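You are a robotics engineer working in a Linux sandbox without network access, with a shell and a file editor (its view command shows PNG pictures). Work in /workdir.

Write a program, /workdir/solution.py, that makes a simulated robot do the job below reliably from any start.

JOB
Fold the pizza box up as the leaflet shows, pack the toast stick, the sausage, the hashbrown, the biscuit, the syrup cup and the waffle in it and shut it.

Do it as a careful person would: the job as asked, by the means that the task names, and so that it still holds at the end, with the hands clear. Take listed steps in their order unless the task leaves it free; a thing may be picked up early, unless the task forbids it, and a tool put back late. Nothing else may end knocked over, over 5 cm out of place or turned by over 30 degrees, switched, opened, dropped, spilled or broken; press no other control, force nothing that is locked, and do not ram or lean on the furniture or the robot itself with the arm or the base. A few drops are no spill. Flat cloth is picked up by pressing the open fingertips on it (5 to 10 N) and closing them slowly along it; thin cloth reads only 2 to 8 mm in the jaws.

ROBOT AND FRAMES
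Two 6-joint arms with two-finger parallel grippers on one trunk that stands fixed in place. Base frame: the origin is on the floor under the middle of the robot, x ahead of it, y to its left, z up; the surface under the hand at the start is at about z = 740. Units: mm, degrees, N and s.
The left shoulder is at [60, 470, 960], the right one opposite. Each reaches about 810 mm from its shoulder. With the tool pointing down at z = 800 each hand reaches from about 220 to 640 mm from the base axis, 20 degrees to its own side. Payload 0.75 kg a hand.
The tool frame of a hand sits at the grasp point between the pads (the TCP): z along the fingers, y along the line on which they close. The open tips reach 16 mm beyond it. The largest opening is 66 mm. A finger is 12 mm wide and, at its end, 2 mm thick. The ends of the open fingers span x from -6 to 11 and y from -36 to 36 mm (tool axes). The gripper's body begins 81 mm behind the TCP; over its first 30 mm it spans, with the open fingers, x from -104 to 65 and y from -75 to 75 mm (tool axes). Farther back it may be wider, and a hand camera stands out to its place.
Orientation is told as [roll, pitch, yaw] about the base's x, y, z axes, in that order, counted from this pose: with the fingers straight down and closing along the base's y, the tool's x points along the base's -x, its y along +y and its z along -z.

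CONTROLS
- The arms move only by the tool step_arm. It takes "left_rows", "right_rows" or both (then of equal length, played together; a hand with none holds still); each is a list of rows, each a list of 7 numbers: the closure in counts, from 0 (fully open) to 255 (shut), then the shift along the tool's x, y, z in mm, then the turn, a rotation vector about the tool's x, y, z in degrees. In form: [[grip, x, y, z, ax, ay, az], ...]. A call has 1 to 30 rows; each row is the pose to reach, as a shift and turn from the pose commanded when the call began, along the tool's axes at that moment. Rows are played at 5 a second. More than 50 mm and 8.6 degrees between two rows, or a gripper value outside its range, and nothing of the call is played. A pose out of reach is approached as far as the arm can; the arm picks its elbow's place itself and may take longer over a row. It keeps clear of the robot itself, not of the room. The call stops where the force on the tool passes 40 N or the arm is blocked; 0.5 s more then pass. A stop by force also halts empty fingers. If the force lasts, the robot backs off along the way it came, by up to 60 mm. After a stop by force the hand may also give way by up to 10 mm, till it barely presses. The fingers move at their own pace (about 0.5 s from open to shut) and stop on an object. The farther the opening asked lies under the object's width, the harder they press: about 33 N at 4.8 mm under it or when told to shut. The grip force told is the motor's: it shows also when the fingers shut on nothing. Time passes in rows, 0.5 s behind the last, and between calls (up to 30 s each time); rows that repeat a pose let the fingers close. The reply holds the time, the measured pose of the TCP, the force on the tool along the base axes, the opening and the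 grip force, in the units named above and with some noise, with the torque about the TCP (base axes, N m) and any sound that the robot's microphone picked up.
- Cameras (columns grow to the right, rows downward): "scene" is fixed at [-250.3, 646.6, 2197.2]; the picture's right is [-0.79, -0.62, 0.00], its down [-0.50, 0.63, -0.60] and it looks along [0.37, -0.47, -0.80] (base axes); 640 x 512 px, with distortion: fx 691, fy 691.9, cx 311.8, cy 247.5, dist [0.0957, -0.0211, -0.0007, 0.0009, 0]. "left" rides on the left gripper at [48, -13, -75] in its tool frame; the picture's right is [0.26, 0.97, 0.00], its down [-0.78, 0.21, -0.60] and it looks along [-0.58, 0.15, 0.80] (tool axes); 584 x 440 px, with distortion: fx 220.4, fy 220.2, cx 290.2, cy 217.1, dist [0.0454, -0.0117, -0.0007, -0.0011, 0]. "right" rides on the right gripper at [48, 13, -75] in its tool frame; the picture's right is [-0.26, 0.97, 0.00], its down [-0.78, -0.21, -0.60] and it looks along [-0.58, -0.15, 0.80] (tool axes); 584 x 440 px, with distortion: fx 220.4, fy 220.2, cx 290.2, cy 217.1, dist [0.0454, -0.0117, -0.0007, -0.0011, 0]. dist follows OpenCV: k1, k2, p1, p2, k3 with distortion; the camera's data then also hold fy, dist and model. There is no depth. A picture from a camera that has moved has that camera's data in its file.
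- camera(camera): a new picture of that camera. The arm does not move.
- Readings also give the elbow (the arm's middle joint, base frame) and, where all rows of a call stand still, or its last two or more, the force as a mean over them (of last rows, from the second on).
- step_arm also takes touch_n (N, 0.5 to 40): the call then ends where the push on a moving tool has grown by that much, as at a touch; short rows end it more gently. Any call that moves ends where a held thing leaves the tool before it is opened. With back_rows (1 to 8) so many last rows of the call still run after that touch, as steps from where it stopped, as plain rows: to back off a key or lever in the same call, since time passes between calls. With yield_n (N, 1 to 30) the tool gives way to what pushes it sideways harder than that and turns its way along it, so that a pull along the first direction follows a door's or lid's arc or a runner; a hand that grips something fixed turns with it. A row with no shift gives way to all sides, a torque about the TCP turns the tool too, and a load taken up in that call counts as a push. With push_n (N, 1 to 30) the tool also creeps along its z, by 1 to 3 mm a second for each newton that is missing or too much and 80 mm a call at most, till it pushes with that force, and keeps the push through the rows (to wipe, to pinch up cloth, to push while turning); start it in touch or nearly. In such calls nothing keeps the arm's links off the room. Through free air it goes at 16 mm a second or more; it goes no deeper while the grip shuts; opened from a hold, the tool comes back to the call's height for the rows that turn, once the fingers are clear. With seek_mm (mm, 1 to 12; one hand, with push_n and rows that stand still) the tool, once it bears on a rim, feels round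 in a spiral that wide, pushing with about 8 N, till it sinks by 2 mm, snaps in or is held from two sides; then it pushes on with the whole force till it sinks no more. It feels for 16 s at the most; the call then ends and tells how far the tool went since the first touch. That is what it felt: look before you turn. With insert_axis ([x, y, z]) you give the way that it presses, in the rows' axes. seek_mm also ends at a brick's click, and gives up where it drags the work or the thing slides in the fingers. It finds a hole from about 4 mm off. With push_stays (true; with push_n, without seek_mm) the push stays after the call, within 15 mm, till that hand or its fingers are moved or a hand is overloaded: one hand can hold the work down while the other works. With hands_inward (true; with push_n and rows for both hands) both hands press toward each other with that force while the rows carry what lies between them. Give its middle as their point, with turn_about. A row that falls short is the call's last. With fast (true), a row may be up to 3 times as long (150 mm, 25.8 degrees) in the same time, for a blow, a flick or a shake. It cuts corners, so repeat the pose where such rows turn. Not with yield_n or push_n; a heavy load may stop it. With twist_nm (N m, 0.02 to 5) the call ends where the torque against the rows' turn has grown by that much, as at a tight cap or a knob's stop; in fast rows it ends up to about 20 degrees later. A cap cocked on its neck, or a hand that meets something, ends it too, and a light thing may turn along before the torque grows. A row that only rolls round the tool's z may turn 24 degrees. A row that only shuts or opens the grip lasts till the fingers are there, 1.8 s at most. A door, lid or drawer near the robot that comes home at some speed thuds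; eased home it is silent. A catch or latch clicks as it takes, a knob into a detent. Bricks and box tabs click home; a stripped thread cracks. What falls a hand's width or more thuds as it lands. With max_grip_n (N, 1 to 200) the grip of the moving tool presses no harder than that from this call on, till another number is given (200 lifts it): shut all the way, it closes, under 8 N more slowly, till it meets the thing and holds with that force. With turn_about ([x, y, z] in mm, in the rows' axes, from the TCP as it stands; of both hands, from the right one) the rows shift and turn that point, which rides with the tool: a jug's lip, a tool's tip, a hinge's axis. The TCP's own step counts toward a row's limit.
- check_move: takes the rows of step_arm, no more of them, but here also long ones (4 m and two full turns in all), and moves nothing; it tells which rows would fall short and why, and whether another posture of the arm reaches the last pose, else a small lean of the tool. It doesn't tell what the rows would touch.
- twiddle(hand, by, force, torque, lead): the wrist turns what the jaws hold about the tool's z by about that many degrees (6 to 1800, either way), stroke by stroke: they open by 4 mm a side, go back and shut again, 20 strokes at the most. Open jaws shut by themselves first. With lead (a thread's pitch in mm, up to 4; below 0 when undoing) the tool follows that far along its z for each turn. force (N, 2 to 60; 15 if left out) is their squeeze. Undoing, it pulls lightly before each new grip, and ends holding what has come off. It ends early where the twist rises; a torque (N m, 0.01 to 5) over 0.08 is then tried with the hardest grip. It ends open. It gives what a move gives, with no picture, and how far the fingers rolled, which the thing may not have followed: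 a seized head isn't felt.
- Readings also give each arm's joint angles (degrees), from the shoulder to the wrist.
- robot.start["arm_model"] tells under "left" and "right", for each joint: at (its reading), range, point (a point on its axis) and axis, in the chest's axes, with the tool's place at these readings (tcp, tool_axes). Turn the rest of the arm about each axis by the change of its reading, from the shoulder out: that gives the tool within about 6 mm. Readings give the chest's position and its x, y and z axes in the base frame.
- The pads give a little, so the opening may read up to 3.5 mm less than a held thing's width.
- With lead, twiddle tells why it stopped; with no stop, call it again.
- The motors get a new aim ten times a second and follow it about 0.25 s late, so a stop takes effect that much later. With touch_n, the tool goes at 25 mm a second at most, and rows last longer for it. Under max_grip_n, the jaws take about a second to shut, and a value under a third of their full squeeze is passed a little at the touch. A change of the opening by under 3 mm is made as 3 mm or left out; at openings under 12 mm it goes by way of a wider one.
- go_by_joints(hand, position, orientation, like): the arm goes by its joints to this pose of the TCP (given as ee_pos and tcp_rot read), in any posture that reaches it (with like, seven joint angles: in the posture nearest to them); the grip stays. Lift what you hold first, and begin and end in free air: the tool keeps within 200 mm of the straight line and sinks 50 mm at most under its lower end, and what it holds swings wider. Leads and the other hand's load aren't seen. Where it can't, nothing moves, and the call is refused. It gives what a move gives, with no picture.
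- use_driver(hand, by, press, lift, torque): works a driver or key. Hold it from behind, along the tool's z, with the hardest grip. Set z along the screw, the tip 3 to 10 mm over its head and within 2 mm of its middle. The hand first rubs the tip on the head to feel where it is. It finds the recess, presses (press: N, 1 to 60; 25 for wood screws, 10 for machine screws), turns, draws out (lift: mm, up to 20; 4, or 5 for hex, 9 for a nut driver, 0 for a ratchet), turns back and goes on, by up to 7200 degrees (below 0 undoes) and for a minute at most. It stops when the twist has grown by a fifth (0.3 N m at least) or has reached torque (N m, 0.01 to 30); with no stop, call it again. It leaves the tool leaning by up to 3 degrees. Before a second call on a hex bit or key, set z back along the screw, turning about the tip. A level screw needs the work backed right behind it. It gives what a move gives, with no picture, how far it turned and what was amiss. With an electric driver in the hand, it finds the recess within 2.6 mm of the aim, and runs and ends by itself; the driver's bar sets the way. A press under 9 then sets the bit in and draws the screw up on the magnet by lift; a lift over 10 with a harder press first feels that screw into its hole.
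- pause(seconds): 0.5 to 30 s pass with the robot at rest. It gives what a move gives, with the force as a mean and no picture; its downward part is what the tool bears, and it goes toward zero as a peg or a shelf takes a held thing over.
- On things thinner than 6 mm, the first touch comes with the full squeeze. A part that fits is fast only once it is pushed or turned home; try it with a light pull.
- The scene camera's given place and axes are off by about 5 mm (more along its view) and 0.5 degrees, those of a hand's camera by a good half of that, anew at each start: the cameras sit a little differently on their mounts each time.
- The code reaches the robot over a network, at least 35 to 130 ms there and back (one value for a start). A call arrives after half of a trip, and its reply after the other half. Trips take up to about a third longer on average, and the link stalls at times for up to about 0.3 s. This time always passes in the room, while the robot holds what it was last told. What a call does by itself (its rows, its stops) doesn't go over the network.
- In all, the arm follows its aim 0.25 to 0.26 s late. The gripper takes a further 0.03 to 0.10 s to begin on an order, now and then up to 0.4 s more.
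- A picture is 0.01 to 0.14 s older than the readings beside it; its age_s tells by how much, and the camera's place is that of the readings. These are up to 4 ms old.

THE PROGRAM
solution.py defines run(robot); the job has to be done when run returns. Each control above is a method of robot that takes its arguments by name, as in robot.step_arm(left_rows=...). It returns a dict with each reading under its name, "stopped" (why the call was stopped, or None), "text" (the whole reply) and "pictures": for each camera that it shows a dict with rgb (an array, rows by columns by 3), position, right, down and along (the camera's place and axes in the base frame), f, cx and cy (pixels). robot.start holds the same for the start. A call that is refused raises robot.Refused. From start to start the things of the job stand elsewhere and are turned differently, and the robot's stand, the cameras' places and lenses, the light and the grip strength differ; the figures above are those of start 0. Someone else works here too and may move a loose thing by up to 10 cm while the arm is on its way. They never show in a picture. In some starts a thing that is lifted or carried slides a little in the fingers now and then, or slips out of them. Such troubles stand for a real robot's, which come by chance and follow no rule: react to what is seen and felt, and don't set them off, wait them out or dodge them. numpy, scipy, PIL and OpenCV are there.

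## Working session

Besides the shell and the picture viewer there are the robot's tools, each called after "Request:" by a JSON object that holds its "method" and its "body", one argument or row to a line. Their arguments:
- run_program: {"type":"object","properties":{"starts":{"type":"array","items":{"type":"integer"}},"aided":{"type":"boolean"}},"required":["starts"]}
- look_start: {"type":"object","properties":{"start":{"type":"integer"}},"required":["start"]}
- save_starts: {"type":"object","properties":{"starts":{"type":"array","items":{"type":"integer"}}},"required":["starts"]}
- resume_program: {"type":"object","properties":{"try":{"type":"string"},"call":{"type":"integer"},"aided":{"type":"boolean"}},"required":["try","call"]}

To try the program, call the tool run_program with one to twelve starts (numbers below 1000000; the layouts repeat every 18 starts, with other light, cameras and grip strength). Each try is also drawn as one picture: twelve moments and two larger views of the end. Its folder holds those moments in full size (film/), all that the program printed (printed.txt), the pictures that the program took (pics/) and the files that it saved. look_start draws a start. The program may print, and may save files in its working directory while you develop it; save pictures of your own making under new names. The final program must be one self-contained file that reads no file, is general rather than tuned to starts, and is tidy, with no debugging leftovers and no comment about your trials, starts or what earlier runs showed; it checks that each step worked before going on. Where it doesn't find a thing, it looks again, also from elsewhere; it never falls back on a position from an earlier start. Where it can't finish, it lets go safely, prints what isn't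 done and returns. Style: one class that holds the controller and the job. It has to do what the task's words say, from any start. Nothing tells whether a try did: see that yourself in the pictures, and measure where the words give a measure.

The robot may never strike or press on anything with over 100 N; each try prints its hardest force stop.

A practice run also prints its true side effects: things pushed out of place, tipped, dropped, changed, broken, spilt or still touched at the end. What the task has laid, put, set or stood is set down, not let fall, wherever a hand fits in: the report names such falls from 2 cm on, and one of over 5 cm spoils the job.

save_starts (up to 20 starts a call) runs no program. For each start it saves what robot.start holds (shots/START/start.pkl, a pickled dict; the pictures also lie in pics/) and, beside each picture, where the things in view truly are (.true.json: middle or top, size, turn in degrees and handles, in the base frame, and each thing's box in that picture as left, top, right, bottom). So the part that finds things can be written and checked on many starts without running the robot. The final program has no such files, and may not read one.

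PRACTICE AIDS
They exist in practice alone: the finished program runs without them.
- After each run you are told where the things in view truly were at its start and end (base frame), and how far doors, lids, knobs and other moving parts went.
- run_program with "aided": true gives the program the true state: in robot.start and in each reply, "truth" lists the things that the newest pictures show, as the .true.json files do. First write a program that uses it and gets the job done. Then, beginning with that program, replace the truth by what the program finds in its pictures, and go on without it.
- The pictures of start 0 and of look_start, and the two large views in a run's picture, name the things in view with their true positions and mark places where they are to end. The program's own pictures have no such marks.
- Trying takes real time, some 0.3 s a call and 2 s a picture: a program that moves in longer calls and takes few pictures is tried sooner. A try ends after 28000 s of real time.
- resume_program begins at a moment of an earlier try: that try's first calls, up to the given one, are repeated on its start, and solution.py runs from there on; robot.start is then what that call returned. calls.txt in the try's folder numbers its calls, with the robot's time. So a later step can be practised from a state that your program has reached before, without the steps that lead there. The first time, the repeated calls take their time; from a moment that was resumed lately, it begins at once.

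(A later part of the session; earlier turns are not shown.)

Request:
{"method": "run_program", "body": {
  "starts": [198,199,200,202,203,204,205,206,207,209,211,214],
  "aided": true
}}

```text
start 198: the program ran to its end; ended at 790 s after 309 calls; force stops 0; side effects: none; picture: runs/074_start198/film.png
truly, at the start (base frame, mm): pizza box middle [385.0, -298.0, 741.0], turned 172.0 degrees; toast stick middle [312.0, 92.0, 762.0], turned -100.0 degrees; pizza box inside top [384.0, -300.0, 743.0], turned 172.0 degrees; sausage middle [373.0, 90.0, 762.0], turned -105.0 degrees; hashbrown middle [458.0, 108.0, 760.0], turned -14.0 degrees; biscuit middle [440.0, 20.0, 764.0], turned -102.0 degrees; syrup cup middle [552.0, 89.0, 763.0], turned -102.0 degrees; waffle middle [526.0, 3.0, 760.0], turned -99.0 degrees; pizza box front wall middle [403.0, -171.0, 741.0], turned to -0.0 degrees (shut 90.0, open 0.0); pizza box wall top middle [408.0, -142.0, 741.0], turned to -0.0 degrees (shut 90.0, open 0.0); pizza box inner wall middle [412.0, -113.0, 741.0], turned to 0.0 degrees (shut 90.0, open 0.0); pizza box right front ear middle [282.0, -154.0, 741.0], turned to -0.0 degrees (shut 90.0, open 0.0); pizza box right side middle [263.0, -280.0, 741.0], turned to 0.0 degrees (shut 90.0, open 0.0); serving board middle [425.0, 69.0, 746.0], turned -102.0 degrees; pizza box left front ear middle [525.0, -190.0, 741.0], turned to -0.0 degrees (shut 90.0, open 0.0); pizza box left side middle [506.0, -316.0, 741.0], turned to 0.0 degrees (shut 90.0, open 0.0)
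truly, at the end (base frame, mm): pizza box middle [389.0, -253.0, 741.0], turned 168.0 degrees; toast stick middle [312.0, 92.0, 762.0], turned -100.0 degrees; pizza box inside top [389.0, -254.0, 743.0], turned 168.0 degrees; sausage middle [373.0, 90.0, 762.0], turned -105.0 degrees; hashbrown middle [458.0, 108.0, 760.0], turned -14.0 degrees; biscuit middle [440.0, 20.0, 764.0], turned -102.0 degrees; syrup cup middle [552.0, 89.0, 763.0], turned -102.0 degrees; waffle middle [526.0, 3.0, 760.0], turned -99.0 degrees; pizza box left back ear middle [443.0, -373.0, 775.0], turned to 72.1 degrees (shut 90.0, open 0.0); pizza box right back ear middle [293.0, -342.0, 774.0], turned to 71.4 degrees (shut 90.0, open 0.0); pizza box left side middle [491.0, -274.0, 767.0], turned to 72.9 degrees (shut 90.0, open 0.0); pizza box back wall middle [363.0, -378.0, 742.0], turned to 0.0 degrees (shut 90.0, open 0.0); pizza box right side middle [288.0, -231.0, 767.0], turned to 76.1 degrees (shut 90.0, open 0.0); pizza box left front ear middle [486.0, -166.0, 775.0], turned to 77.7 degrees (shut 90.0, open 0.0); pizza box right front ear middle [337.0, -139.0, 774.0], turned to 85.5 degrees (shut 90.0, open 0.0); pizza box lid middle [337.0, -499.0, 742.0], turned to -0.0 degrees (shut 90.0, open 0.0)
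truly, parts that move: pizza box front wall turns from 90 (shut) to 0 (open) degrees: -0 at the start, -0 to 0.4 on the way, 0 at the end; pizza box wall top turns from 90 (shut) to 0 (open) degrees: -0 at the start, -0 to -0 on the way, 0 at the end; pizza box inner wall turns from 90 (shut) to 0 (open) degrees: 0 at the start, 0 to 0 on the way, -0 at the end; pizza box right front ear turns from 90 (shut) to 0 (open) degrees: -0 at the start, -11.9 to 143.4 on the way, 85.5 at the end; pizza box right side turns from 90 (shut) to 0 (open) degrees: 0 at the start, 0 to 141.7 on the way, 76.1 at the end; pizza box left front ear turns from 90 (shut) to 0 (open) degrees: -0 at the start, -8.3 to 134.6 on the way, 77.7 at the end; pizza box left side turns from 90 (shut) to 0 (open) degrees: 0 at the start, 0 to 140 on the way, 72.9 at the end; pizza box lid flap turns from 90 (shut) to 0 (open) degrees: 0 at the start, 0 to 0 on the way, 0 at the end
Stopped because the near front ear isn't folded in. Not done: folding the ears, folding the front wall, folding the wings and the flap, raising the back wall and the lid, packing the foods, shutting the lid.

start 199: the program ran to its end; ended at 549 s after 224 calls; force stops 0; side effects: none; picture: runs/074_start199/film.png
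truly, at the start (base frame, mm): pizza box middle [410.0, -128.0, 741.0], turned 153.0 degrees; toast stick middle [383.0, 187.0, 762.0], turned 5.0 degrees; pizza box inside top [410.0, -129.0, 743.0], turned 153.0 degrees; sausage middle [370.0, 247.0, 762.0], turned 0.0 degrees; hashbrown middle [331.0, 325.0, 760.0], turned 91.0 degrees; biscuit middle [421.0, 329.0, 764.0], turned 3.0 degrees; syrup cup middle [326.0, 420.0, 763.0], turned 3.0 degrees; waffle middle [416.0, 416.0, 760.0], turned 6.0 degrees; pizza box right front ear middle [360.0, 42.0, 741.0], turned to -0.0 degrees (shut 90.0, open 0.0); pizza box right side middle [301.0, -71.0, 741.0], turned to 0.0 degrees (shut 90.0, open 0.0); serving board middle [377.0, 302.0, 746.0], turned 3.0 degrees; pizza box front wall middle [469.0, -14.0, 741.0], turned to -0.0 degrees (shut 90.0, open 0.0); pizza box wall top middle [483.0, 13.0, 741.0], turned to -0.0 degrees (shut 90.0, open 0.0); pizza box inner wall middle [496.0, 39.0, 741.0], turned to 0.0 degrees (shut 90.0, open 0.0); pizza box right back ear middle [243.0, -185.0, 741.0], turned to 0.0 degrees (shut 90.0, open 0.0); pizza box back wall middle [351.0, -242.0, 741.0], turned to -0.0 degrees (shut 90.0, open 0.0)
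truly, at the end (base frame, mm): pizza box middle [434.0, -182.0, 741.0], turned 143.0 degrees; toast stick middle [383.0, 187.0, 762.0], turned 5.0 degrees; pizza box inside top [433.0, -183.0, 743.0], turned 143.0 degrees; sausage middle [370.0, 247.0, 762.0], turned 0.0 degrees; hashbrown middle [331.0, 325.0, 760.0], turned 91.0 degrees; biscuit middle [421.0, 329.0, 764.0], turned 3.0 degrees; syrup cup middle [326.0, 420.0, 763.0], turned 3.0 degrees; waffle middle [416.0, 416.0, 760.0], turned 6.0 degrees; serving board middle [377.0, 302.0, 746.0], turned 3.0 degrees; pizza box left back ear middle [432.0, -313.0, 775.0], turned to 75.3 degrees (shut 90.0, open 0.0); pizza box right back ear middle [282.0, -226.0, 769.0], turned to 14.2 degrees (shut 90.0, open 0.0); pizza box left side middle [517.0, -245.0, 767.0], turned to 73.2 degrees (shut 90.0, open 0.0); pizza box right side middle [353.0, -121.0, 768.0], turned to 79.3 degrees (shut 90.0, open 0.0); pizza box back wall middle [357.0, -284.0, 742.0], turned to 0.0 degrees (shut 90.0, open 0.0); pizza box left front ear middle [557.0, -145.0, 775.0], turned to 79.8 degrees (shut 90.0, open 0.0); pizza box right front ear middle [437.0, -57.0, 773.0], turned to 83.4 degrees (shut 90.0, open 0.0)
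truly, parts that move: pizza box right front ear turns from 90 (shut) to 0 (open) degrees: -0 at the start, -17.7 to 141.7 on the way, 83.4 at the end; pizza box right side turns from 90 (shut) to 0 (open) degrees: 0 at the start, 0 to 144 on the way, 79.3 at the end; pizza box front wall turns from 90 (shut) to 0 (open) degrees: -0 at the start, -0 to 1 on the way, 0 at the end; pizza box wall top turns from 90 (shut) to 0 (open) degrees: -0 at the start, -0.1 to 1.1 on the way, 0.4 at the end; pizza box inner wall turns from 90 (shut) to 0 (open) degrees: 0 at the start, 0 to 0.1 on the way, 0 at the end; pizza box right back ear turns from 90 (shut) to 0 (open) degrees: 0 at the start, -18 to 31.7 on the way, 14.2 at the end; pizza box back wall turns from 90 (shut) to 0 (open) degrees: -0 at the start, -0 to 0.7 on the way, 0 at the end; pizza box lid flap turns from 90 (shut) to 0 (open) degrees: 0 at the start, 0 to 0 on the way, 0 at the end
Stopped because the far back ear isn't folded in. Not done: folding the ears, folding the front wall, folding the wings and the flap, raising the back wall and the lid, packing the foods, shutting the lid.

start 200: the program ran to its end; ended at 843 s after 336 calls; force stops 0; side effects: none; picture: runs/074_start200/film.png
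truly, at the start (base frame, mm): pizza box middle [432.0, -237.0, 741.0], turned 166.0 degrees; toast stick middle [558.0, 60.0, 762.0], turned 71.0 degrees; pizza box inside top [432.0, -238.0, 743.0], turned 166.0 degrees; sausage middle [499.0, 72.0, 762.0], turned 66.0 degrees; hashbrown middle [412.0, 68.0, 760.0], turned 157.0 degrees; biscuit middle [444.0, 152.0, 764.0], turned 69.0 degrees; syrup cup middle [323.0, 102.0, 763.0], turned 69.0 degrees; waffle middle [362.0, 183.0, 760.0], turned 72.0 degrees; pizza box right side middle [313.0, -207.0, 741.0], turned to 0.0 degrees (shut 90.0, open 0.0); pizza box right front ear middle [343.0, -83.0, 741.0], turned to -0.0 degrees (shut 90.0, open 0.0); serving board middle [451.0, 101.0, 746.0], turned 69.0 degrees; pizza box front wall middle [463.0, -112.0, 741.0], turned to -0.0 degrees (shut 90.0, open 0.0); pizza box wall top middle [470.0, -83.0, 741.0], turned to -0.0 degrees (shut 90.0, open 0.0); pizza box right back ear middle [282.0, -331.0, 741.0], turned to 0.0 degrees (shut 90.0, open 0.0); pizza box inner wall middle [477.0, -55.0, 741.0], turned to 0.0 degrees (shut 90.0, open 0.0); pizza box back wall middle [401.0, -361.0, 741.0], turned to -0.0 degrees (shut 90.0, open 0.0)
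truly, at the end (base frame, mm): pizza box middle [421.0, -260.0, 741.0], turned 166.0 degrees; toast stick middle [558.0, 60.0, 762.0], turned 71.0 degrees; pizza box inside top [421.0, -262.0, 743.0], turned 166.0 degrees; sausage middle [499.0, 72.0, 762.0], turned 66.0 degrees; hashbrown middle [412.0, 68.0, 760.0], turned 157.0 degrees; biscuit middle [444.0, 152.0, 764.0], turned 69.0 degrees; syrup cup middle [323.0, 102.0, 763.0], turned 69.0 degrees; waffle middle [362.0, 183.0, 760.0], turned 72.0 degrees; pizza box left back ear middle [466.0, -381.0, 772.0], turned to 73.0 degrees (shut 90.0, open 0.0); pizza box right back ear middle [323.0, -346.0, 773.0], turned to 71.1 degrees (shut 90.0, open 0.0); pizza box left side middle [519.0, -285.0, 768.0], turned to 80.6 degrees (shut 90.0, open 0.0); pizza box back wall middle [390.0, -384.0, 742.0], turned to 0.0 degrees (shut 90.0, open 0.0); pizza box right side middle [323.0, -235.0, 768.0], turned to 79.7 degrees (shut 90.0, open 0.0); pizza box left front ear middle [517.0, -177.0, 772.0], turned to 77.7 degrees (shut 90.0, open 0.0); pizza box right front ear middle [376.0, -145.0, 773.0], turned to 85.7 degrees (shut 90.0, open 0.0); pizza box lid middle [360.0, -504.0, 742.0], turned to -0.0 degrees (shut 90.0, open 0.0)
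truly, parts that move: pizza box right side turns from 90 (shut) to 0 (open) degrees: 0 at the start, 0 to 146.9 on the way, 79.7 at the end; pizza box right front ear turns from 90 (shut) to 0 (open) degrees: -0 at the start, -27.9 to 144.2 on the way, 85.7 at the end; pizza box front wall turns from 90 (shut) to 0 (open) degrees: -0 at the start, -0 to 0.4 on the way, 0.2 at the end; pizza box wall top turns from 90 (shut) to 0 (open) degrees: -0 at the start, -0 to 1.2 on the way, 0.4 at the end; pizza box right back ear turns from 90 (shut) to 0 (open) degrees: 0 at the start, -27.9 to 135.8 on the way, 71.1 at the end; pizza box inner wall turns from 90 (shut) to 0 (open) degrees: 0 at the start, 0 to 0 on the way, -0 at the end; pizza box back wall turns from 90 (shut) to 0 (open) degrees: -0 at the start, -0.4 to 0.2 on the way, 0 at the end; pizza box lid flap turns from 90 (shut) to 0 (open) degrees: 0 at the start, 0 to 0 on the way, 0 at the end
Stopped because the near back ear isn't folded in. Not done: folding the ears, folding the front wall, folding the wings and the flap, raising the back wall and the lid, packing the foods, shutting the lid.

start 202: the program ran to its end; ended at 794 s after 297 calls; force stops 0; side effects: none; picture: runs/074_start202/film.png
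truly, at the start (base frame, mm): pizza box middle [517.0, -284.0, 741.0], turned 162.0 degrees; toast stick middle [510.0, 279.0, 762.0], turned 172.0 degrees; pizza box inside top [516.0, -286.0, 743.0], turned 162.0 degrees; sausage middle [510.0, 219.0, 762.0], turned 167.0 degrees; hashbrown middle [531.0, 134.0, 760.0], turned -102.0 degrees; biscuit middle [442.0, 149.0, 764.0], turned 170.0 degrees; syrup cup middle [515.0, 40.0, 763.0], turned 170.0 degrees; waffle middle [428.0, 63.0, 760.0], turned 173.0 degrees; pizza box right side middle [400.0, -246.0, 741.0], turned to -0.0 degrees (shut 90.0, open 0.0); pizza box right front ear middle [440.0, -125.0, 742.0], turned to -0.0 degrees (shut 90.0, open 0.0); pizza box right back ear middle [360.0, -367.0, 741.0], turned to 0.0 degrees (shut 90.0, open 0.0); pizza box front wall middle [557.0, -163.0, 741.0], turned to -0.0 degrees (shut 90.0, open 0.0); pizza box wall top middle [566.0, -134.0, 741.0], turned to 0.0 degrees (shut 90.0, open 0.0); pizza box inner wall middle [575.0, -106.0, 741.0], turned to 0.0 degrees (shut 90.0, open 0.0); pizza box back wall middle [476.0, -406.0, 742.0], turned to 0.0 degrees (shut 90.0, open 0.0); pizza box left side middle [634.0, -323.0, 741.0], turned to -0.0 degrees (shut 90.0, open 0.0)
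truly, at the end (base frame, mm): pizza box middle [401.0, -234.0, 741.0], turned 154.0 degrees; toast stick middle [510.0, 279.0, 762.0], turned 172.0 degrees; pizza box inside top [400.0, -236.0, 743.0], turned 154.0 degrees; sausage middle [510.0, 219.0, 762.0], turned 167.0 degrees; hashbrown middle [531.0, 134.0, 760.0], turned -102.0 degrees; biscuit middle [442.0, 149.0, 764.0], turned 170.0 degrees; syrup cup middle [515.0, 40.0, 763.0], turned 170.0 degrees; waffle middle [428.0, 63.0, 760.0], turned 173.0 degrees; pizza box left back ear middle [423.0, -365.0, 775.0], turned to 71.8 degrees (shut 90.0, open 0.0); pizza box right back ear middle [285.0, -297.0, 774.0], turned to 72.1 degrees (shut 90.0, open 0.0); pizza box left side middle [494.0, -280.0, 767.0], turned to 73.7 degrees (shut 90.0, open 0.0); pizza box back wall middle [345.0, -350.0, 741.0], turned to -0.0 degrees (shut 90.0, open 0.0); pizza box right side middle [308.0, -189.0, 767.0], turned to 75.1 degrees (shut 90.0, open 0.0); pizza box left front ear middle [515.0, -175.0, 775.0], turned to 79.3 degrees (shut 90.0, open 0.0); pizza box right front ear middle [377.0, -111.0, 775.0], turned to 85.4 degrees (shut 90.0, open 0.0); pizza box lid middle [291.0, -460.0, 741.0], turned to 0.0 degrees (shut 90.0, open 0.0)
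truly, parts that move: pizza box right side turns from 90 (shut) to 0 (open) degrees: -0 at the start, -0 to 139.1 on the way, 75.1 at the end; pizza box right front ear turns from 90 (shut) to 0 (open) degrees: -0 at the start, -9.2 to 144 on the way, 85.4 at the end; pizza box right back ear turns from 90 (shut) to 0 (open) degrees: 0 at the start, -9.2 to 140.6 on the way, 72.1 at the end; pizza box front wall turns from 90 (shut) to 0 (open) degrees: -0 at the start, -0 to 0.6 on the way, 0 at the end; pizza box wall top turns from 90 (shut) to 0 (open) degrees: 0 at the start, 0 to 1.3 on the way, 0.4 at the end; pizza box inner wall turns from 90 (shut) to 0 (open) degrees: 0 at the start, -0.1 to 0 on the way, -0.1 at the end; pizza box back wall turns from 90 (shut) to 0 (open) degrees: 0 at the start, -0.4 to 0.2 on the way, -0 at the end; pizza box left side turns from 90 (shut) to 0 (open) degrees: -0 at the start, -0 to 143.2 on the way, 73.7 at the end
Stopped because the near front ear isn't folded in. Not done: folding the ears, folding the front wall, folding the wings and the flap, raising the back wall and the lid, packing the foods, shutting the lid.

start 203: the program ran to its end; ended at 680 s after 302 calls; force stops 1, the hardest at 44 N; side effects: none; picture: runs/074_start203/film.png
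truly, at the start (base frame, mm): pizza box middle [422.0, -227.0, 741.0], turned -172.0 degrees; toast stick middle [284.0, 95.0, 762.0], turned -84.0 degrees; pizza box inside top [422.0, -229.0, 743.0], turned -172.0 degrees; sausage middle [343.0, 110.0, 762.0], turned -89.0 degrees; hashbrown middle [420.0, 151.0, 760.0], turned 2.0 degrees; biscuit middle [427.0, 61.0, 764.0], turned -86.0 degrees; syrup cup middle [514.0, 158.0, 763.0], turned -86.0 degrees; waffle middle [513.0, 68.0, 760.0], turned -83.0 degrees; serving board middle [398.0, 104.0, 746.0], turned -86.0 degrees; pizza box inner wall middle [397.0, -41.0, 741.0], turned to 0.0 degrees (shut 90.0, open 0.0); pizza box right front ear middle [283.0, -117.0, 741.0], turned to -0.0 degrees (shut 90.0, open 0.0); pizza box front wall middle [405.0, -100.0, 741.0], turned to -0.0 degrees (shut 90.0, open 0.0); pizza box wall top middle [401.0, -70.0, 741.0], turned to -0.0 degrees (shut 90.0, open 0.0); pizza box right side middle [299.0, -243.0, 741.0], turned to 0.0 degrees (shut 90.0, open 0.0); pizza box left front ear middle [527.0, -85.0, 741.0], turned to -0.0 degrees (shut 90.0, open 0.0); pizza box right back ear middle [316.0, -370.0, 741.0], turned to 0.0 degrees (shut 90.0, open 0.0)
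truly, at the end (base frame, mm): pizza box middle [429.0, -195.0, 741.0], turned 135.0 degrees; toast stick middle [286.0, 99.0, 762.0], turned -83.0 degrees; pizza box inside top [428.0, -196.0, 743.0], turned 135.0 degrees; sausage middle [345.0, 114.0, 762.0], turned -88.0 degrees; hashbrown middle [421.0, 156.0, 760.0], turned 3.0 degrees; biscuit middle [429.0, 66.0, 764.0], turned -85.0 degrees; syrup cup middle [516.0, 164.0, 763.0], turned -85.0 degrees; waffle middle [516.0, 74.0, 760.0], turned -82.0 degrees; pizza box left back ear middle [409.0, -324.0, 775.0], turned to 75.4 degrees (shut 90.0, open 0.0); pizza box right back ear middle [303.0, -215.0, 774.0], turned to 79.2 degrees (shut 90.0, open 0.0); pizza box left side middle [503.0, -269.0, 767.0], turned to 73.0 degrees (shut 90.0, open 0.0); pizza box back wall middle [339.0, -286.0, 741.0], turned to -0.0 degrees (shut 90.0, open 0.0); pizza box right side middle [357.0, -122.0, 767.0], turned to 75.8 degrees (shut 90.0, open 0.0); pizza box left front ear middle [557.0, -176.0, 775.0], turned to 78.6 degrees (shut 90.0, open 0.0); pizza box right front ear middle [449.0, -71.0, 774.0], turned to 83.6 degrees (shut 90.0, open 0.0); pizza box lid middle [252.0, -373.0, 741.0], turned to 0.0 degrees (shut 90.0, open 0.0)
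truly, parts that move: pizza box inner wall turns from 90 (shut) to 0 (open) degrees: 0 at the start, 0 to 0 on the way, -0 at the end; pizza box right front ear turns from 90 (shut) to 0 (open) degrees: -0 at the start, -11.7 to 141 on the way, 83.6 at the end; pizza box front wall turns from 90 (shut) to 0 (open) degrees: -0 at the start, -0 to 0.6 on the way, 0 at the end; pizza box wall top turns from 90 (shut) to 0 (open) degrees: -0 at the start, -0.1 to 1.2 on the way, 0.2 at the end; pizza box right side turns from 90 (shut) to 0 (open) degrees: 0 at the start, 0 to 141.4 on the way, 75.8 at the end; pizza box left front ear turns from 90 (shut) to 0 (open) degrees: -0 at the start, -4.3 to 134.3 on the way, 78.6 at the end; pizza box right back ear turns from 90 (shut) to 0 (open) degrees: 0 at the start, -11.8 to 140 on the way, 79.2 at the end; pizza box right lid wing turns from 90 (shut) to 0 (open) degrees: 0 at the start, 0 to 0.1 on the way, 0.1 at the end
Stopped because the near back ear isn't folded in. Not done: folding the ears, folding the front wall, folding the wings and the flap, raising the back wall and the lid, packing the foods, shutting the lid.

start 204: the program ran to its end; ended at 758 s after 295 calls; force stops 0; side effects: none; picture: runs/074_start204/film.png
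truly, at the start (base frame, mm): pizza box middle [407.0, -210.0, 741.0], turned -178.0 degrees; toast stick middle [352.0, 288.0, 762.0], turned -164.0 degrees; pizza box inside top [407.0, -212.0, 743.0], turned -178.0 degrees; sausage middle [377.0, 232.0, 762.0], turned -169.0 degrees; hashbrown middle [431.0, 164.0, 760.0], turned -78.0 degrees; biscuit middle [344.0, 141.0, 764.0], turned -166.0 degrees; syrup cup middle [454.0, 72.0, 763.0], turned -166.0 degrees; waffle middle [365.0, 57.0, 760.0], turned -163.0 degrees; pizza box right front ear middle [279.0, -87.0, 741.0], turned to -0.0 degrees (shut 90.0, open 0.0); serving board middle [381.0, 177.0, 746.0], turned -166.0 degrees; pizza box wall top middle [401.0, -52.0, 741.0], turned to -0.0 degrees (shut 90.0, open 0.0); pizza box front wall middle [402.0, -82.0, 741.0], turned to -0.0 degrees (shut 90.0, open 0.0); pizza box inner wall middle [400.0, -22.0, 741.0], turned to 0.0 degrees (shut 90.0, open 0.0); pizza box right side middle [284.0, -214.0, 741.0], turned to 0.0 degrees (shut 90.0, open 0.0); pizza box left front ear middle [525.0, -78.0, 741.0], turned to -0.0 degrees (shut 90.0, open 0.0); pizza box right back ear middle [289.0, -342.0, 741.0], turned to 0.0 degrees (shut 90.0, open 0.0)
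truly, at the end (base frame, mm): pizza box middle [407.0, -270.0, 741.0], turned 146.0 degrees; toast stick middle [352.0, 288.0, 762.0], turned -164.0 degrees; pizza box inside top [406.0, -272.0, 743.0], turned 146.0 degrees; sausage middle [377.0, 232.0, 762.0], turned -169.0 degrees; hashbrown middle [431.0, 164.0, 760.0], turned -78.0 degrees; biscuit middle [344.0, 141.0, 764.0], turned -166.0 degrees; syrup cup middle [454.0, 72.0, 763.0], turned -166.0 degrees; waffle middle [365.0, 57.0, 760.0], turned -163.0 degrees; pizza box left back ear middle [411.0, -402.0, 774.0], turned to 71.2 degrees (shut 90.0, open 0.0); pizza box right back ear middle [285.0, -319.0, 773.0], turned to 70.3 degrees (shut 90.0, open 0.0); pizza box left side middle [493.0, -327.0, 767.0], turned to 75.5 degrees (shut 90.0, open 0.0); pizza box back wall middle [336.0, -377.0, 741.0], turned to -0.0 degrees (shut 90.0, open 0.0); pizza box right side middle [322.0, -214.0, 768.0], turned to 77.2 degrees (shut 90.0, open 0.0); pizza box left front ear middle [527.0, -226.0, 774.0], turned to 79.3 degrees (shut 90.0, open 0.0); pizza box right front ear middle [401.0, -146.0, 774.0], turned to 85.5 degrees (shut 90.0, open 0.0); pizza box lid middle [268.0, -480.0, 741.0], turned to 0.0 degrees (shut 90.0, open 0.0)
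truly, parts that move: pizza box right front ear turns from 90 (shut) to 0 (open) degrees: -0 at the start, -9.1 to 143 on the way, 85.5 at the end; pizza box wall top turns from 90 (shut) to 0 (open) degrees: -0 at the start, -0 to 0.7 on the way, 0.2 at the end; pizza box front wall turns from 90 (shut) to 0 (open) degrees: -0 at the start, -0 to 0.9 on the way, 0 at the end; pizza box inner wall turns from 90 (shut) to 0 (open) degrees: 0 at the start, -0.1 to 0 on the way, -0.1 at the end; pizza box right side turns from 90 (shut) to 0 (open) degrees: 0 at the start, 0 to 139.1 on the way, 77.2 at the end; pizza box left front ear turns from 90 (shut) to 0 (open) degrees: -0 at the start, -18.1 to 136.8 on the way, 79.3 at the end; pizza box right back ear turns from 90 (shut) to 0 (open) degrees: 0 at the start, -9.1 to 137.4 on the way, 70.3 at the end; pizza box lid flap turns from 90 (shut) to 0 (open) degrees: 0 at the start, 0 to 0 on the way, 0 at the end
Stopped because the near front ear isn't folded in. Not done: folding the ears, folding the front wall, folding the wings and the flap, raising the back wall and the lid, packing the foods, shutting the lid.

start 205: the program ran to its end; ended at 808 s after 324 calls; force stops 0; side effects: none; picture: runs/074_start205/film.png
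truly, at the start (base frame, mm): pizza box middle [388.0, -264.0, 741.0], turned -169.0 degrees; toast stick middle [285.0, 131.0, 762.0], turned -76.0 degrees; pizza box inside top [388.0, -266.0, 743.0], turned -169.0 degrees; sausage middle [342.0, 153.0, 762.0], turned -81.0 degrees; hashbrown middle [413.0, 203.0, 760.0], turned 10.0 degrees; biscuit middle [432.0, 115.0, 764.0], turned -78.0 degrees; syrup cup middle [506.0, 222.0, 763.0], turned -78.0 degrees; waffle middle [517.0, 133.0, 760.0], turned -75.0 degrees; serving board middle [398.0, 154.0, 746.0], turned -78.0 degrees; pizza box front wall middle [363.0, -138.0, 741.0], turned to -0.0 degrees (shut 90.0, open 0.0); pizza box wall top middle [358.0, -109.0, 741.0], turned to -0.0 degrees (shut 90.0, open 0.0); pizza box inner wall middle [352.0, -80.0, 741.0], turned to 0.0 degrees (shut 90.0, open 0.0); pizza box right front ear middle [243.0, -162.0, 741.0], turned to -0.0 degrees (shut 90.0, open 0.0); pizza box left front ear middle [484.0, -116.0, 741.0], turned to -0.0 degrees (shut 90.0, open 0.0); pizza box right side middle [267.0, -288.0, 741.0], turned to 0.0 degrees (shut 90.0, open 0.0); pizza box left side middle [509.0, -241.0, 741.0], turned to 0.0 degrees (shut 90.0, open 0.0)
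truly, at the end (base frame, mm): pizza box middle [410.0, -189.0, 741.0], turned 143.0 degrees; toast stick middle [285.0, 131.0, 762.0], turned -76.0 degrees; pizza box inside top [409.0, -190.0, 743.0], turned 143.0 degrees; sausage middle [342.0, 153.0, 762.0], turned -81.0 degrees; hashbrown middle [413.0, 203.0, 760.0], turned 10.0 degrees; biscuit middle [432.0, 115.0, 764.0], turned -78.0 degrees; syrup cup middle [506.0, 222.0, 763.0], turned -78.0 degrees; waffle middle [517.0, 133.0, 760.0], turned -75.0 degrees; pizza box left back ear middle [406.0, -321.0, 774.0], turned to 71.3 degrees (shut 90.0, open 0.0); pizza box right back ear middle [287.0, -228.0, 774.0], turned to 75.8 degrees (shut 90.0, open 0.0); pizza box left side middle [492.0, -252.0, 767.0], turned to 75.0 degrees (shut 90.0, open 0.0); pizza box back wall middle [332.0, -291.0, 742.0], turned to 0.0 degrees (shut 90.0, open 0.0); pizza box right side middle [329.0, -127.0, 768.0], turned to 77.2 degrees (shut 90.0, open 0.0); pizza box left front ear middle [533.0, -153.0, 775.0], turned to 79.6 degrees (shut 90.0, open 0.0); pizza box right front ear middle [412.0, -65.0, 774.0], turned to 86.9 degrees (shut 90.0, open 0.0); pizza box lid middle [258.0, -389.0, 741.0], turned to -0.0 degrees (shut 90.0, open 0.0)
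truly, parts that move: pizza box front wall turns from 90 (shut) to 0 (open) degrees: -0 at the start, -0 to 0.5 on the way, 0 at the end; pizza box wall top turns from 90 (shut) to 0 (open) degrees: -0 at the start, -0 to 0.5 on the way, 0.1 at the end; pizza box inner wall turns from 90 (shut) to 0 (open) degrees: 0 at the start, 0 to 0 on the way, -0 at the end; pizza box right front ear turns from 90 (shut) to 0 (open) degrees: -0 at the start, -21.7 to 145.6 on the way, 86.9 at the end; pizza box left front ear turns from 90 (shut) to 0 (open) degrees: -0 at the start, -18.9 to 135.8 on the way, 79.6 at the end; pizza box right side turns from 90 (shut) to 0 (open) degrees: 0 at the start, 0 to 145.5 on the way, 77.2 at the end; pizza box left side turns from 90 (shut) to 0 (open) degrees: 0 at the start, 0 to 144.5 on the way, 75 at the end; pizza box right lid wing turns from 90 (shut) to 0 (open) degrees: 0 at the start, 0 to 0.2 on the way, 0.2 at the end
Stopped because the near front ear isn't folded in. Not done: folding the ears, folding the front wall, folding the wings and the flap, raising the back wall and the lid, packing the foods, shutting the lid.

start 206: the program ran to its end; ended at 759 s after 306 calls; force stops 0; side effects: none; picture: runs/074_start206/film.png
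truly, at the start (base frame, mm): pizza box middle [347.0, -325.0, 741.0], turned -166.0 degrees; toast stick middle [320.0, -27.0, 762.0], turned -24.0 degrees; pizza box inside top [347.0, -327.0, 743.0], turned -166.0 degrees; sausage middle [338.0, 32.0, 762.0], turned -29.0 degrees; hashbrown middle [342.0, 119.0, 760.0], turned 62.0 degrees; biscuit middle [423.0, 79.0, 764.0], turned -26.0 degrees; syrup cup middle [384.0, 204.0, 763.0], turned -26.0 degrees; waffle middle [461.0, 157.0, 760.0], turned -23.0 degrees; serving board middle [371.0, 76.0, 746.0], turned -26.0 degrees; pizza box inner wall middle [302.0, -143.0, 741.0], turned to 0.0 degrees (shut 90.0, open 0.0); pizza box wall top middle [309.0, -172.0, 741.0], turned to -0.0 degrees (shut 90.0, open 0.0); pizza box front wall middle [316.0, -201.0, 741.0], turned to -0.0 degrees (shut 90.0, open 0.0); pizza box left front ear middle [436.0, -172.0, 741.0], turned to -0.0 degrees (shut 90.0, open 0.0); pizza box right front ear middle [197.0, -231.0, 741.0], turned to -0.0 degrees (shut 90.0, open 0.0); pizza box left side middle [466.0, -296.0, 741.0], turned to 0.0 degrees (shut 90.0, open 0.0); pizza box right side middle [227.0, -355.0, 741.0], turned to 0.0 degrees (shut 90.0, open 0.0)
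truly, at the end (base frame, mm): pizza box middle [423.0, -339.0, 741.0], turned 170.0 degrees; toast stick middle [320.0, -27.0, 762.0], turned -24.0 degrees; pizza box inside top [423.0, -341.0, 743.0], turned 170.0 degrees; sausage middle [338.0, 32.0, 762.0], turned -29.0 degrees; hashbrown middle [342.0, 119.0, 760.0], turned 62.0 degrees; biscuit middle [423.0, 79.0, 764.0], turned -26.0 degrees; syrup cup middle [384.0, 204.0, 763.0], turned -26.0 degrees; waffle middle [461.0, 157.0, 760.0], turned -23.0 degrees; pizza box left back ear middle [474.0, -454.0, 770.0], turned to 77.0 degrees (shut 90.0, open 0.0); pizza box right back ear middle [333.0, -429.0, 774.0], turned to 79.3 degrees (shut 90.0, open 0.0); pizza box left side middle [520.0, -356.0, 768.0], turned to 86.3 degrees (shut 90.0, open 0.0); pizza box right side middle [322.0, -322.0, 768.0], turned to 77.7 degrees (shut 90.0, open 0.0); pizza box back wall middle [402.0, -466.0, 742.0], turned to 0.0 degrees (shut 90.0, open 0.0); pizza box left front ear middle [509.0, -250.0, 770.0], turned to 81.3 degrees (shut 90.0, open 0.0); pizza box right front ear middle [367.0, -227.0, 774.0], turned to 83.7 degrees (shut 90.0, open 0.0); pizza box lid middle [381.0, -587.0, 742.0], turned to -0.0 degrees (shut 90.0, open 0.0)
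truly, parts that move: pizza box inner wall turns from 90 (shut) to 0 (open) degrees: 0 at the start, 0 to 0.1 on the way, -0 at the end; pizza box wall top turns from 90 (shut) to 0 (open) degrees: -0 at the start, -0 to 0.9 on the way, 0.2 at the end; pizza box front wall turns from 90 (shut) to 0 (open) degrees: -0 at the start, -0 to 0.6 on the way, 0 at the end; pizza box left front ear turns from 90 (shut) to 0 (open) degrees: -0 at the start, -19.5 to 139 on the way, 81.3 at the end; pizza box right front ear turns from 90 (shut) to 0 (open) degrees: -0 at the start, -26.4 to 141.5 on the way, 83.7 at the end; pizza box left side turns from 90 (shut) to 0 (open) degrees: 0 at the start, 0 to 144.7 on the way, 86.3 at the end; pizza box right side turns from 90 (shut) to 0 (open) degrees: 0 at the start, 0 to 147.2 on the way, 77.7 at the end; pizza box right lid wing turns from 90 (shut) to 0 (open) degrees: 0 at the start, 0 to 0.3 on the way, 0.2 at the end
Stopped because the near back ear isn't folded in. Not done: folding the ears, folding the front wall, folding the wings and the flap, raising the back wall and the lid, packing the foods, shutting the lid.

start 207: the program ran to its end; ended at 673 s after 282 calls; force stops 1, the hardest at 42 N; side effects: none; picture: runs/074_start207/film.png
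truly, at the start (base frame, mm): pizza box middle [427.0, -320.0, 741.0], turned 157.0 degrees; toast stick middle [315.0, 9.0, 762.0], turned -4.0 degrees; pizza box inside top [427.0, -322.0, 743.0], turned 157.0 degrees; sausage middle [311.0, 70.0, 762.0], turned -9.0 degrees; hashbrown middle [285.0, 153.0, 760.0], turned 82.0 degrees; biscuit middle [374.0, 144.0, 764.0], turned -6.0 degrees; syrup cup middle [295.0, 248.0, 763.0], turned -6.0 degrees; waffle middle [384.0, 230.0, 760.0], turned -3.0 degrees; pizza box front wall middle [478.0, -202.0, 741.0], turned to -0.0 degrees (shut 90.0, open 0.0); pizza box wall top middle [490.0, -175.0, 741.0], turned to -0.0 degrees (shut 90.0, open 0.0); pizza box right front ear middle [365.0, -154.0, 741.0], turned to -0.0 degrees (shut 90.0, open 0.0); pizza box right side middle [314.0, -271.0, 741.0], turned to 0.0 degrees (shut 90.0, open 0.0); pizza box inner wall middle [502.0, -148.0, 741.0], turned to 0.0 degrees (shut 90.0, open 0.0); pizza box left front ear middle [591.0, -252.0, 741.0], turned to -0.0 degrees (shut 90.0, open 0.0); pizza box left side middle [540.0, -369.0, 741.0], turned to 0.0 degrees (shut 90.0, open 0.0); pizza box back wall middle [376.0, -438.0, 741.0], turned to -0.0 degrees (shut 90.0, open 0.0)
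truly, at the end (base frame, mm): pizza box middle [411.0, -336.0, 742.0], turned 164.0 degrees; toast stick middle [315.0, 9.0, 762.0], turned -4.0 degrees; pizza box inside top [411.0, -337.0, 743.0], turned 164.0 degrees; sausage middle [311.0, 70.0, 762.0], turned -9.0 degrees; hashbrown middle [285.0, 153.0, 760.0], turned 82.0 degrees; biscuit middle [374.0, 144.0, 764.0], turned -6.0 degrees; syrup cup middle [295.0, 248.0, 763.0], turned -6.0 degrees; waffle middle [384.0, 230.0, 760.0], turned -3.0 degrees; pizza box left back ear middle [456.0, -459.0, 775.0], turned to 74.6 degrees (shut 90.0, open 0.0); pizza box right back ear middle [309.0, -416.0, 774.0], turned to 76.1 degrees (shut 90.0, open 0.0); pizza box left side middle [511.0, -365.0, 767.0], turned to 73.4 degrees (shut 90.0, open 0.0); pizza box right side middle [312.0, -307.0, 767.0], turned to 75.4 degrees (shut 90.0, open 0.0); pizza box back wall middle [376.0, -459.0, 742.0], turned to -0.0 degrees (shut 90.0, open 0.0); pizza box left front ear middle [513.0, -258.0, 775.0], turned to 80.2 degrees (shut 90.0, open 0.0); pizza box right front ear middle [367.0, -217.0, 774.0], turned to 82.6 degrees (shut 90.0, open 0.0); pizza box lid middle [342.0, -577.0, 741.0], turned to 0.0 degrees (shut 90.0, open 0.0)
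truly, parts that move: pizza box front wall turns from 90 (shut) to 0 (open) degrees: -0 at the start, -0 to 0.9 on the way, 0.1 at the end; pizza box wall top turns from 90 (shut) to 0 (open) degrees: -0 at the start, -0.1 to 1.3 on the way, 0.2 at the end; pizza box right front ear turns from 90 (shut) to 0 (open) degrees: -0 at the start, -13.9 to 138.7 on the way, 82.6 at the end; pizza box right side turns from 90 (shut) to 0 (open) degrees: 0 at the start, 0 to 142.2 on the way, 75.4 at the end; pizza box inner wall turns from 90 (shut) to 0 (open) degrees: 0 at the start, 0 to 0 on the way, -0 at the end; pizza box left front ear turns from 90 (shut) to 0 (open) degrees: -0 at the start, -11.8 to 136.6 on the way, 80.2 at the end; pizza box left side turns from 90 (shut) to 0 (open) degrees: 0 at the start, 0 to 141.7 on the way, 73.4 at the end; pizza box back wall turns from 90 (shut) to 0 (open) degrees: -0 at the start, -0.4 to 0.2 on the way, -0 at the end
Stopped because the near front ear isn't folded in. Not done: folding the ears, folding the front wall, folding the wings and the flap, raising the back wall and the lid, packing the foods, shutting the lid.

start 209: the program ran to its end; ended at 684 s after 270 calls; force stops 0; side effects: none; picture: runs/074_start209/film.png
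truly, at the start (base frame, mm): pizza box middle [486.0, -276.0, 741.0], turned 166.0 degrees; toast stick middle [469.0, 256.0, 762.0], turned -176.0 degrees; pizza box inside top [486.0, -278.0, 743.0], turned 166.0 degrees; sausage middle [481.0, 196.0, 762.0], turned 179.0 degrees; hashbrown middle [518.0, 117.0, 760.0], turned -90.0 degrees; biscuit middle [428.0, 114.0, 764.0], turned -178.0 degrees; syrup cup middle [521.0, 22.0, 763.0], turned -178.0 degrees; waffle middle [431.0, 27.0, 760.0], turned -175.0 degrees; pizza box right front ear middle [397.0, -123.0, 741.0], turned to -0.0 degrees (shut 90.0, open 0.0); pizza box right side middle [366.0, -247.0, 741.0], turned to 0.0 degrees (shut 90.0, open 0.0); serving board middle [472.0, 141.0, 746.0], turned -178.0 degrees; pizza box front wall middle [517.0, -152.0, 741.0], turned to -0.0 degrees (shut 90.0, open 0.0); pizza box wall top middle [524.0, -123.0, 741.0], turned to -0.0 degrees (shut 90.0, open 0.0); pizza box inner wall middle [531.0, -95.0, 741.0], turned to 0.0 degrees (shut 90.0, open 0.0); pizza box right back ear middle [336.0, -370.0, 741.0], turned to 0.0 degrees (shut 90.0, open 0.0); pizza box back wall middle [455.0, -401.0, 741.0], turned to -0.0 degrees (shut 90.0, open 0.0)
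truly, at the end (base frame, mm): pizza box middle [458.0, -223.0, 741.0], turned 133.0 degrees; toast stick middle [469.0, 256.0, 762.0], turned -176.0 degrees; pizza box inside top [457.0, -224.0, 743.0], turned 133.0 degrees; sausage middle [481.0, 196.0, 762.0], turned 179.0 degrees; hashbrown middle [518.0, 117.0, 760.0], turned -90.0 degrees; biscuit middle [428.0, 114.0, 764.0], turned -178.0 degrees; syrup cup middle [521.0, 22.0, 763.0], turned -178.0 degrees; waffle middle [431.0, 27.0, 760.0], turned -175.0 degrees; pizza box left back ear middle [432.0, -353.0, 775.0], turned to 72.4 degrees (shut 90.0, open 0.0); pizza box right back ear middle [328.0, -242.0, 773.0], turned to 70.7 degrees (shut 90.0, open 0.0); pizza box left side middle [529.0, -300.0, 767.0], turned to 73.1 degrees (shut 90.0, open 0.0); pizza box back wall middle [364.0, -310.0, 742.0], turned to 0.0 degrees (shut 90.0, open 0.0); pizza box right side middle [389.0, -149.0, 768.0], turned to 78.9 degrees (shut 90.0, open 0.0); pizza box left front ear middle [586.0, -209.0, 775.0], turned to 80.9 degrees (shut 90.0, open 0.0); pizza box right front ear middle [482.0, -101.0, 773.0], turned to 85.4 degrees (shut 90.0, open 0.0); pizza box lid middle [274.0, -394.0, 741.0], turned to -0.0 degrees (shut 90.0, open 0.0)
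truly, parts that move: pizza box right front ear turns from 90 (shut) to 0 (open) degrees: -0 at the start, -22.7 to 143.1 on the way, 85.4 at the end; pizza box right side turns from 90 (shut) to 0 (open) degrees: 0 at the start, 0 to 145.9 on the way, 78.9 at the end; pizza box front wall turns from 90 (shut) to 0 (open) degrees: -0 at the start, -0 to 0.6 on the way, 0 at the end; pizza box wall top turns from 90 (shut) to 0 (open) degrees: -0 at the start, -0.1 to 0.7 on the way, 0.2 at the end; pizza box inner wall turns from 90 (shut) to 0 (open) degrees: 0 at the start, 0 to 0.2 on the way, 0.1 at the end; pizza box right back ear turns from 90 (shut) to 0 (open) degrees: 0 at the start, -23 to 138.6 on the way, 70.7 at the end; pizza box back wall turns from 90 (shut) to 0 (open) degrees: -0 at the start, -0.4 to 0.3 on the way, 0 at the end; pizza box lid flap turns from 90 (shut) to 0 (open) degrees: 0 at the start, 0 to 0 on the way, 0 at the end
Stopped because the near front ear isn't folded in. Not done: folding the ears, folding the front wall, folding the wings and the flap, raising the back wall and the lid, packing the foods, shutting the lid.

start 211: the program ran to its end; ended at 822 s after 320 calls; force stops 0; side effects: none; picture: runs/074_start211/film.png
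truly, at the start (base frame, mm): pizza box middle [503.0, -320.0, 741.0], turned 155.0 degrees; toast stick middle [546.0, 15.0, 762.0], turned 19.0 degrees; pizza box inside top [503.0, -321.0, 743.0], turned 155.0 degrees; sausage middle [519.0, 69.0, 762.0], turned 14.0 degrees; hashbrown middle [461.0, 135.0, 760.0], turned 105.0 degrees; biscuit middle [547.0, 162.0, 764.0], turned 17.0 degrees; syrup cup middle [433.0, 226.0, 763.0], turned 17.0 degrees; waffle middle [521.0, 245.0, 760.0], turned 20.0 degrees; pizza box right front ear middle [446.0, -152.0, 741.0], turned to -0.0 degrees (shut 90.0, open 0.0); pizza box right side middle [392.0, -268.0, 741.0], turned to 0.0 degrees (shut 90.0, open 0.0); serving board middle [512.0, 125.0, 746.0], turned 17.0 degrees; pizza box front wall middle [558.0, -204.0, 741.0], turned to -0.0 degrees (shut 90.0, open 0.0); pizza box wall top middle [570.0, -177.0, 741.0], turned to -0.0 degrees (shut 90.0, open 0.0); pizza box inner wall middle [583.0, -150.0, 741.0], turned to 0.0 degrees (shut 90.0, open 0.0); pizza box right back ear middle [338.0, -383.0, 741.0], turned to 0.0 degrees (shut 90.0, open 0.0); pizza box back wall middle [449.0, -436.0, 741.0], turned to -0.0 degrees (shut 90.0, open 0.0)
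truly, at the end (base frame, mm): pizza box middle [484.0, -228.0, 741.0], turned 123.0 degrees; toast stick middle [546.0, 15.0, 762.0], turned 19.0 degrees; pizza box inside top [482.0, -228.0, 743.0], turned 123.0 degrees; sausage middle [519.0, 69.0, 762.0], turned 14.0 degrees; hashbrown middle [461.0, 135.0, 760.0], turned 105.0 degrees; biscuit middle [547.0, 162.0, 764.0], turned 17.0 degrees; syrup cup middle [433.0, 226.0, 763.0], turned 17.0 degrees; waffle middle [521.0, 245.0, 760.0], turned 20.0 degrees; pizza box left back ear middle [435.0, -349.0, 775.0], turned to 74.8 degrees (shut 90.0, open 0.0); pizza box right back ear middle [352.0, -222.0, 773.0], turned to 70.9 degrees (shut 90.0, open 0.0); pizza box left side middle [539.0, -315.0, 767.0], turned to 74.4 degrees (shut 90.0, open 0.0); pizza box back wall middle [375.0, -297.0, 742.0], turned to 0.0 degrees (shut 90.0, open 0.0); pizza box right side middle [428.0, -141.0, 768.0], turned to 77.5 degrees (shut 90.0, open 0.0); pizza box left front ear middle [611.0, -236.0, 775.0], turned to 81.4 degrees (shut 90.0, open 0.0); pizza box right front ear middle [528.0, -111.0, 774.0], turned to 85.7 degrees (shut 90.0, open 0.0); pizza box lid middle [272.0, -363.0, 742.0], turned to -0.0 degrees (shut 90.0, open 0.0)
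truly, parts that move: pizza box right front ear turns from 90 (shut) to 0 (open) degrees: -0 at the start, -18.6 to 143.7 on the way, 85.7 at the end; pizza box right side turns from 90 (shut) to 0 (open) degrees: 0 at the start, 0 to 144.3 on the way, 77.5 at the end; pizza box front wall turns from 90 (shut) to 0 (open) degrees: -0 at the start, -0 to 0.4 on the way, 0 at the end; pizza box wall top turns from 90 (shut) to 0 (open) degrees: -0 at the start, -0.1 to 0.9 on the way, 0.2 at the end; pizza box inner wall turns from 90 (shut) to 0 (open) degrees: 0 at the start, 0 to 0.1 on the way, 0.1 at the end; pizza box right back ear turns from 90 (shut) to 0 (open) degrees: 0 at the start, -18.9 to 138.1 on the way, 70.9 at the end; pizza box back wall turns from 90 (shut) to 0 (open) degrees: -0 at the start, -0 to 0.3 on the way, 0 at the end; pizza box lid flap turns from 90 (shut) to 0 (open) degrees: 0 at the start, 0 to 0 on the way, 0 at the end
Stopped because the near front ear isn't folded in. Not done: folding the ears, folding the front wall, folding the wings and the flap, raising the back wall and the lid, packing the foods, shutting the lid.

start 214: the program ran to its end; ended at 660 s after 284 calls; force stops 0; side effects: none; picture: runs/074_start214/film.png
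truly, at the start (base frame, mm): pizza box middle [391.0, -163.0, 741.0], turned 146.0 degrees; toast stick middle [452.0, 113.0, 762.0], turned 26.0 degrees; pizza box inside top [390.0, -164.0, 743.0], turned 146.0 degrees; sausage middle [419.0, 164.0, 762.0], turned 21.0 degrees; hashbrown middle [355.0, 223.0, 760.0], turned 112.0 degrees; biscuit middle [437.0, 259.0, 764.0], turned 24.0 degrees; syrup cup middle [317.0, 310.0, 763.0], turned 24.0 degrees; waffle middle [402.0, 339.0, 760.0], turned 27.0 degrees; pizza box right side middle [289.0, -94.0, 741.0], turned to 0.0 degrees (shut 90.0, open 0.0); pizza box right front ear middle [361.0, 12.0, 741.0], turned to -0.0 degrees (shut 90.0, open 0.0); pizza box front wall middle [463.0, -56.0, 741.0], turned to -0.0 degrees (shut 90.0, open 0.0); pizza box wall top middle [480.0, -32.0, 741.0], turned to -0.0 degrees (shut 90.0, open 0.0); pizza box inner wall middle [496.0, -7.0, 741.0], turned to 0.0 degrees (shut 90.0, open 0.0); pizza box right back ear middle [218.0, -199.0, 741.0], turned to 0.0 degrees (shut 90.0, open 0.0); serving board middle [406.0, 218.0, 746.0], turned 24.0 degrees; pizza box back wall middle [319.0, -269.0, 741.0], turned to -0.0 degrees (shut 90.0, open 0.0)
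truly, at the end (base frame, mm): pizza box middle [426.0, -183.0, 741.0], turned 160.0 degrees; toast stick middle [452.0, 113.0, 762.0], turned 26.0 degrees; pizza box inside top [426.0, -184.0, 743.0], turned 160.0 degrees; sausage middle [419.0, 164.0, 762.0], turned 21.0 degrees; hashbrown middle [355.0, 223.0, 760.0], turned 112.0 degrees; biscuit middle [437.0, 259.0, 764.0], turned 24.0 degrees; syrup cup middle [317.0, 310.0, 763.0], turned 24.0 degrees; waffle middle [402.0, 339.0, 760.0], turned 27.0 degrees; pizza box left back ear middle [462.0, -307.0, 775.0], turned to 78.7 degrees (shut 90.0, open 0.0); pizza box right back ear middle [322.0, -255.0, 773.0], turned to 77.9 degrees (shut 90.0, open 0.0); pizza box left side middle [524.0, -219.0, 767.0], turned to 73.3 degrees (shut 90.0, open 0.0); pizza box back wall middle [382.0, -303.0, 741.0], turned to 0.0 degrees (shut 90.0, open 0.0); pizza box right side middle [331.0, -148.0, 768.0], turned to 78.9 degrees (shut 90.0, open 0.0); pizza box left front ear middle [534.0, -111.0, 775.0], turned to 77.9 degrees (shut 90.0, open 0.0); pizza box right front ear middle [393.0, -62.0, 773.0], turned to 83.2 degrees (shut 90.0, open 0.0); serving board middle [406.0, 218.0, 746.0], turned 24.0 degrees
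truly, parts that move: pizza box right side turns from 90 (shut) to 0 (open) degrees: 0 at the start, 0 to 140.7 on the way, 78.9 at the end; pizza box right front ear turns from 90 (shut) to 0 (open) degrees: -0 at the start, -12.6 to 140.2 on the way, 83.2 at the end; pizza box front wall turns from 90 (shut) to 0 (open) degrees: -0 at the start, -0 to 0.3 on the way, 0 at the end; pizza box wall top turns from 90 (shut) to 0 (open) degrees: -0 at the start, -0 to 1 on the way, 0.2 at the end; pizza box inner wall turns from 90 (shut) to 0 (open) degrees: 0 at the start, 0 to 0.1 on the way, 0 at the end; pizza box right back ear turns from 90 (shut) to 0 (open) degrees: 0 at the start, -12.6 to 140 on the way, 77.9 at the end; pizza box back wall turns from 90 (shut) to 0 (open) degrees: -0 at the start, -0.2 to 0.2 on the way, 0 at the end; pizza box lid flap turns from 90 (shut) to 0 (open) degrees: 0 at the start, 0 to 0 on the way, 0 at the end
Stopped because the near front ear isn't folded in. Not done: folding the ears, folding the front wall, folding the wings and the flap, raising the back wall and the lid, packing the foods, shutting the lid.
```

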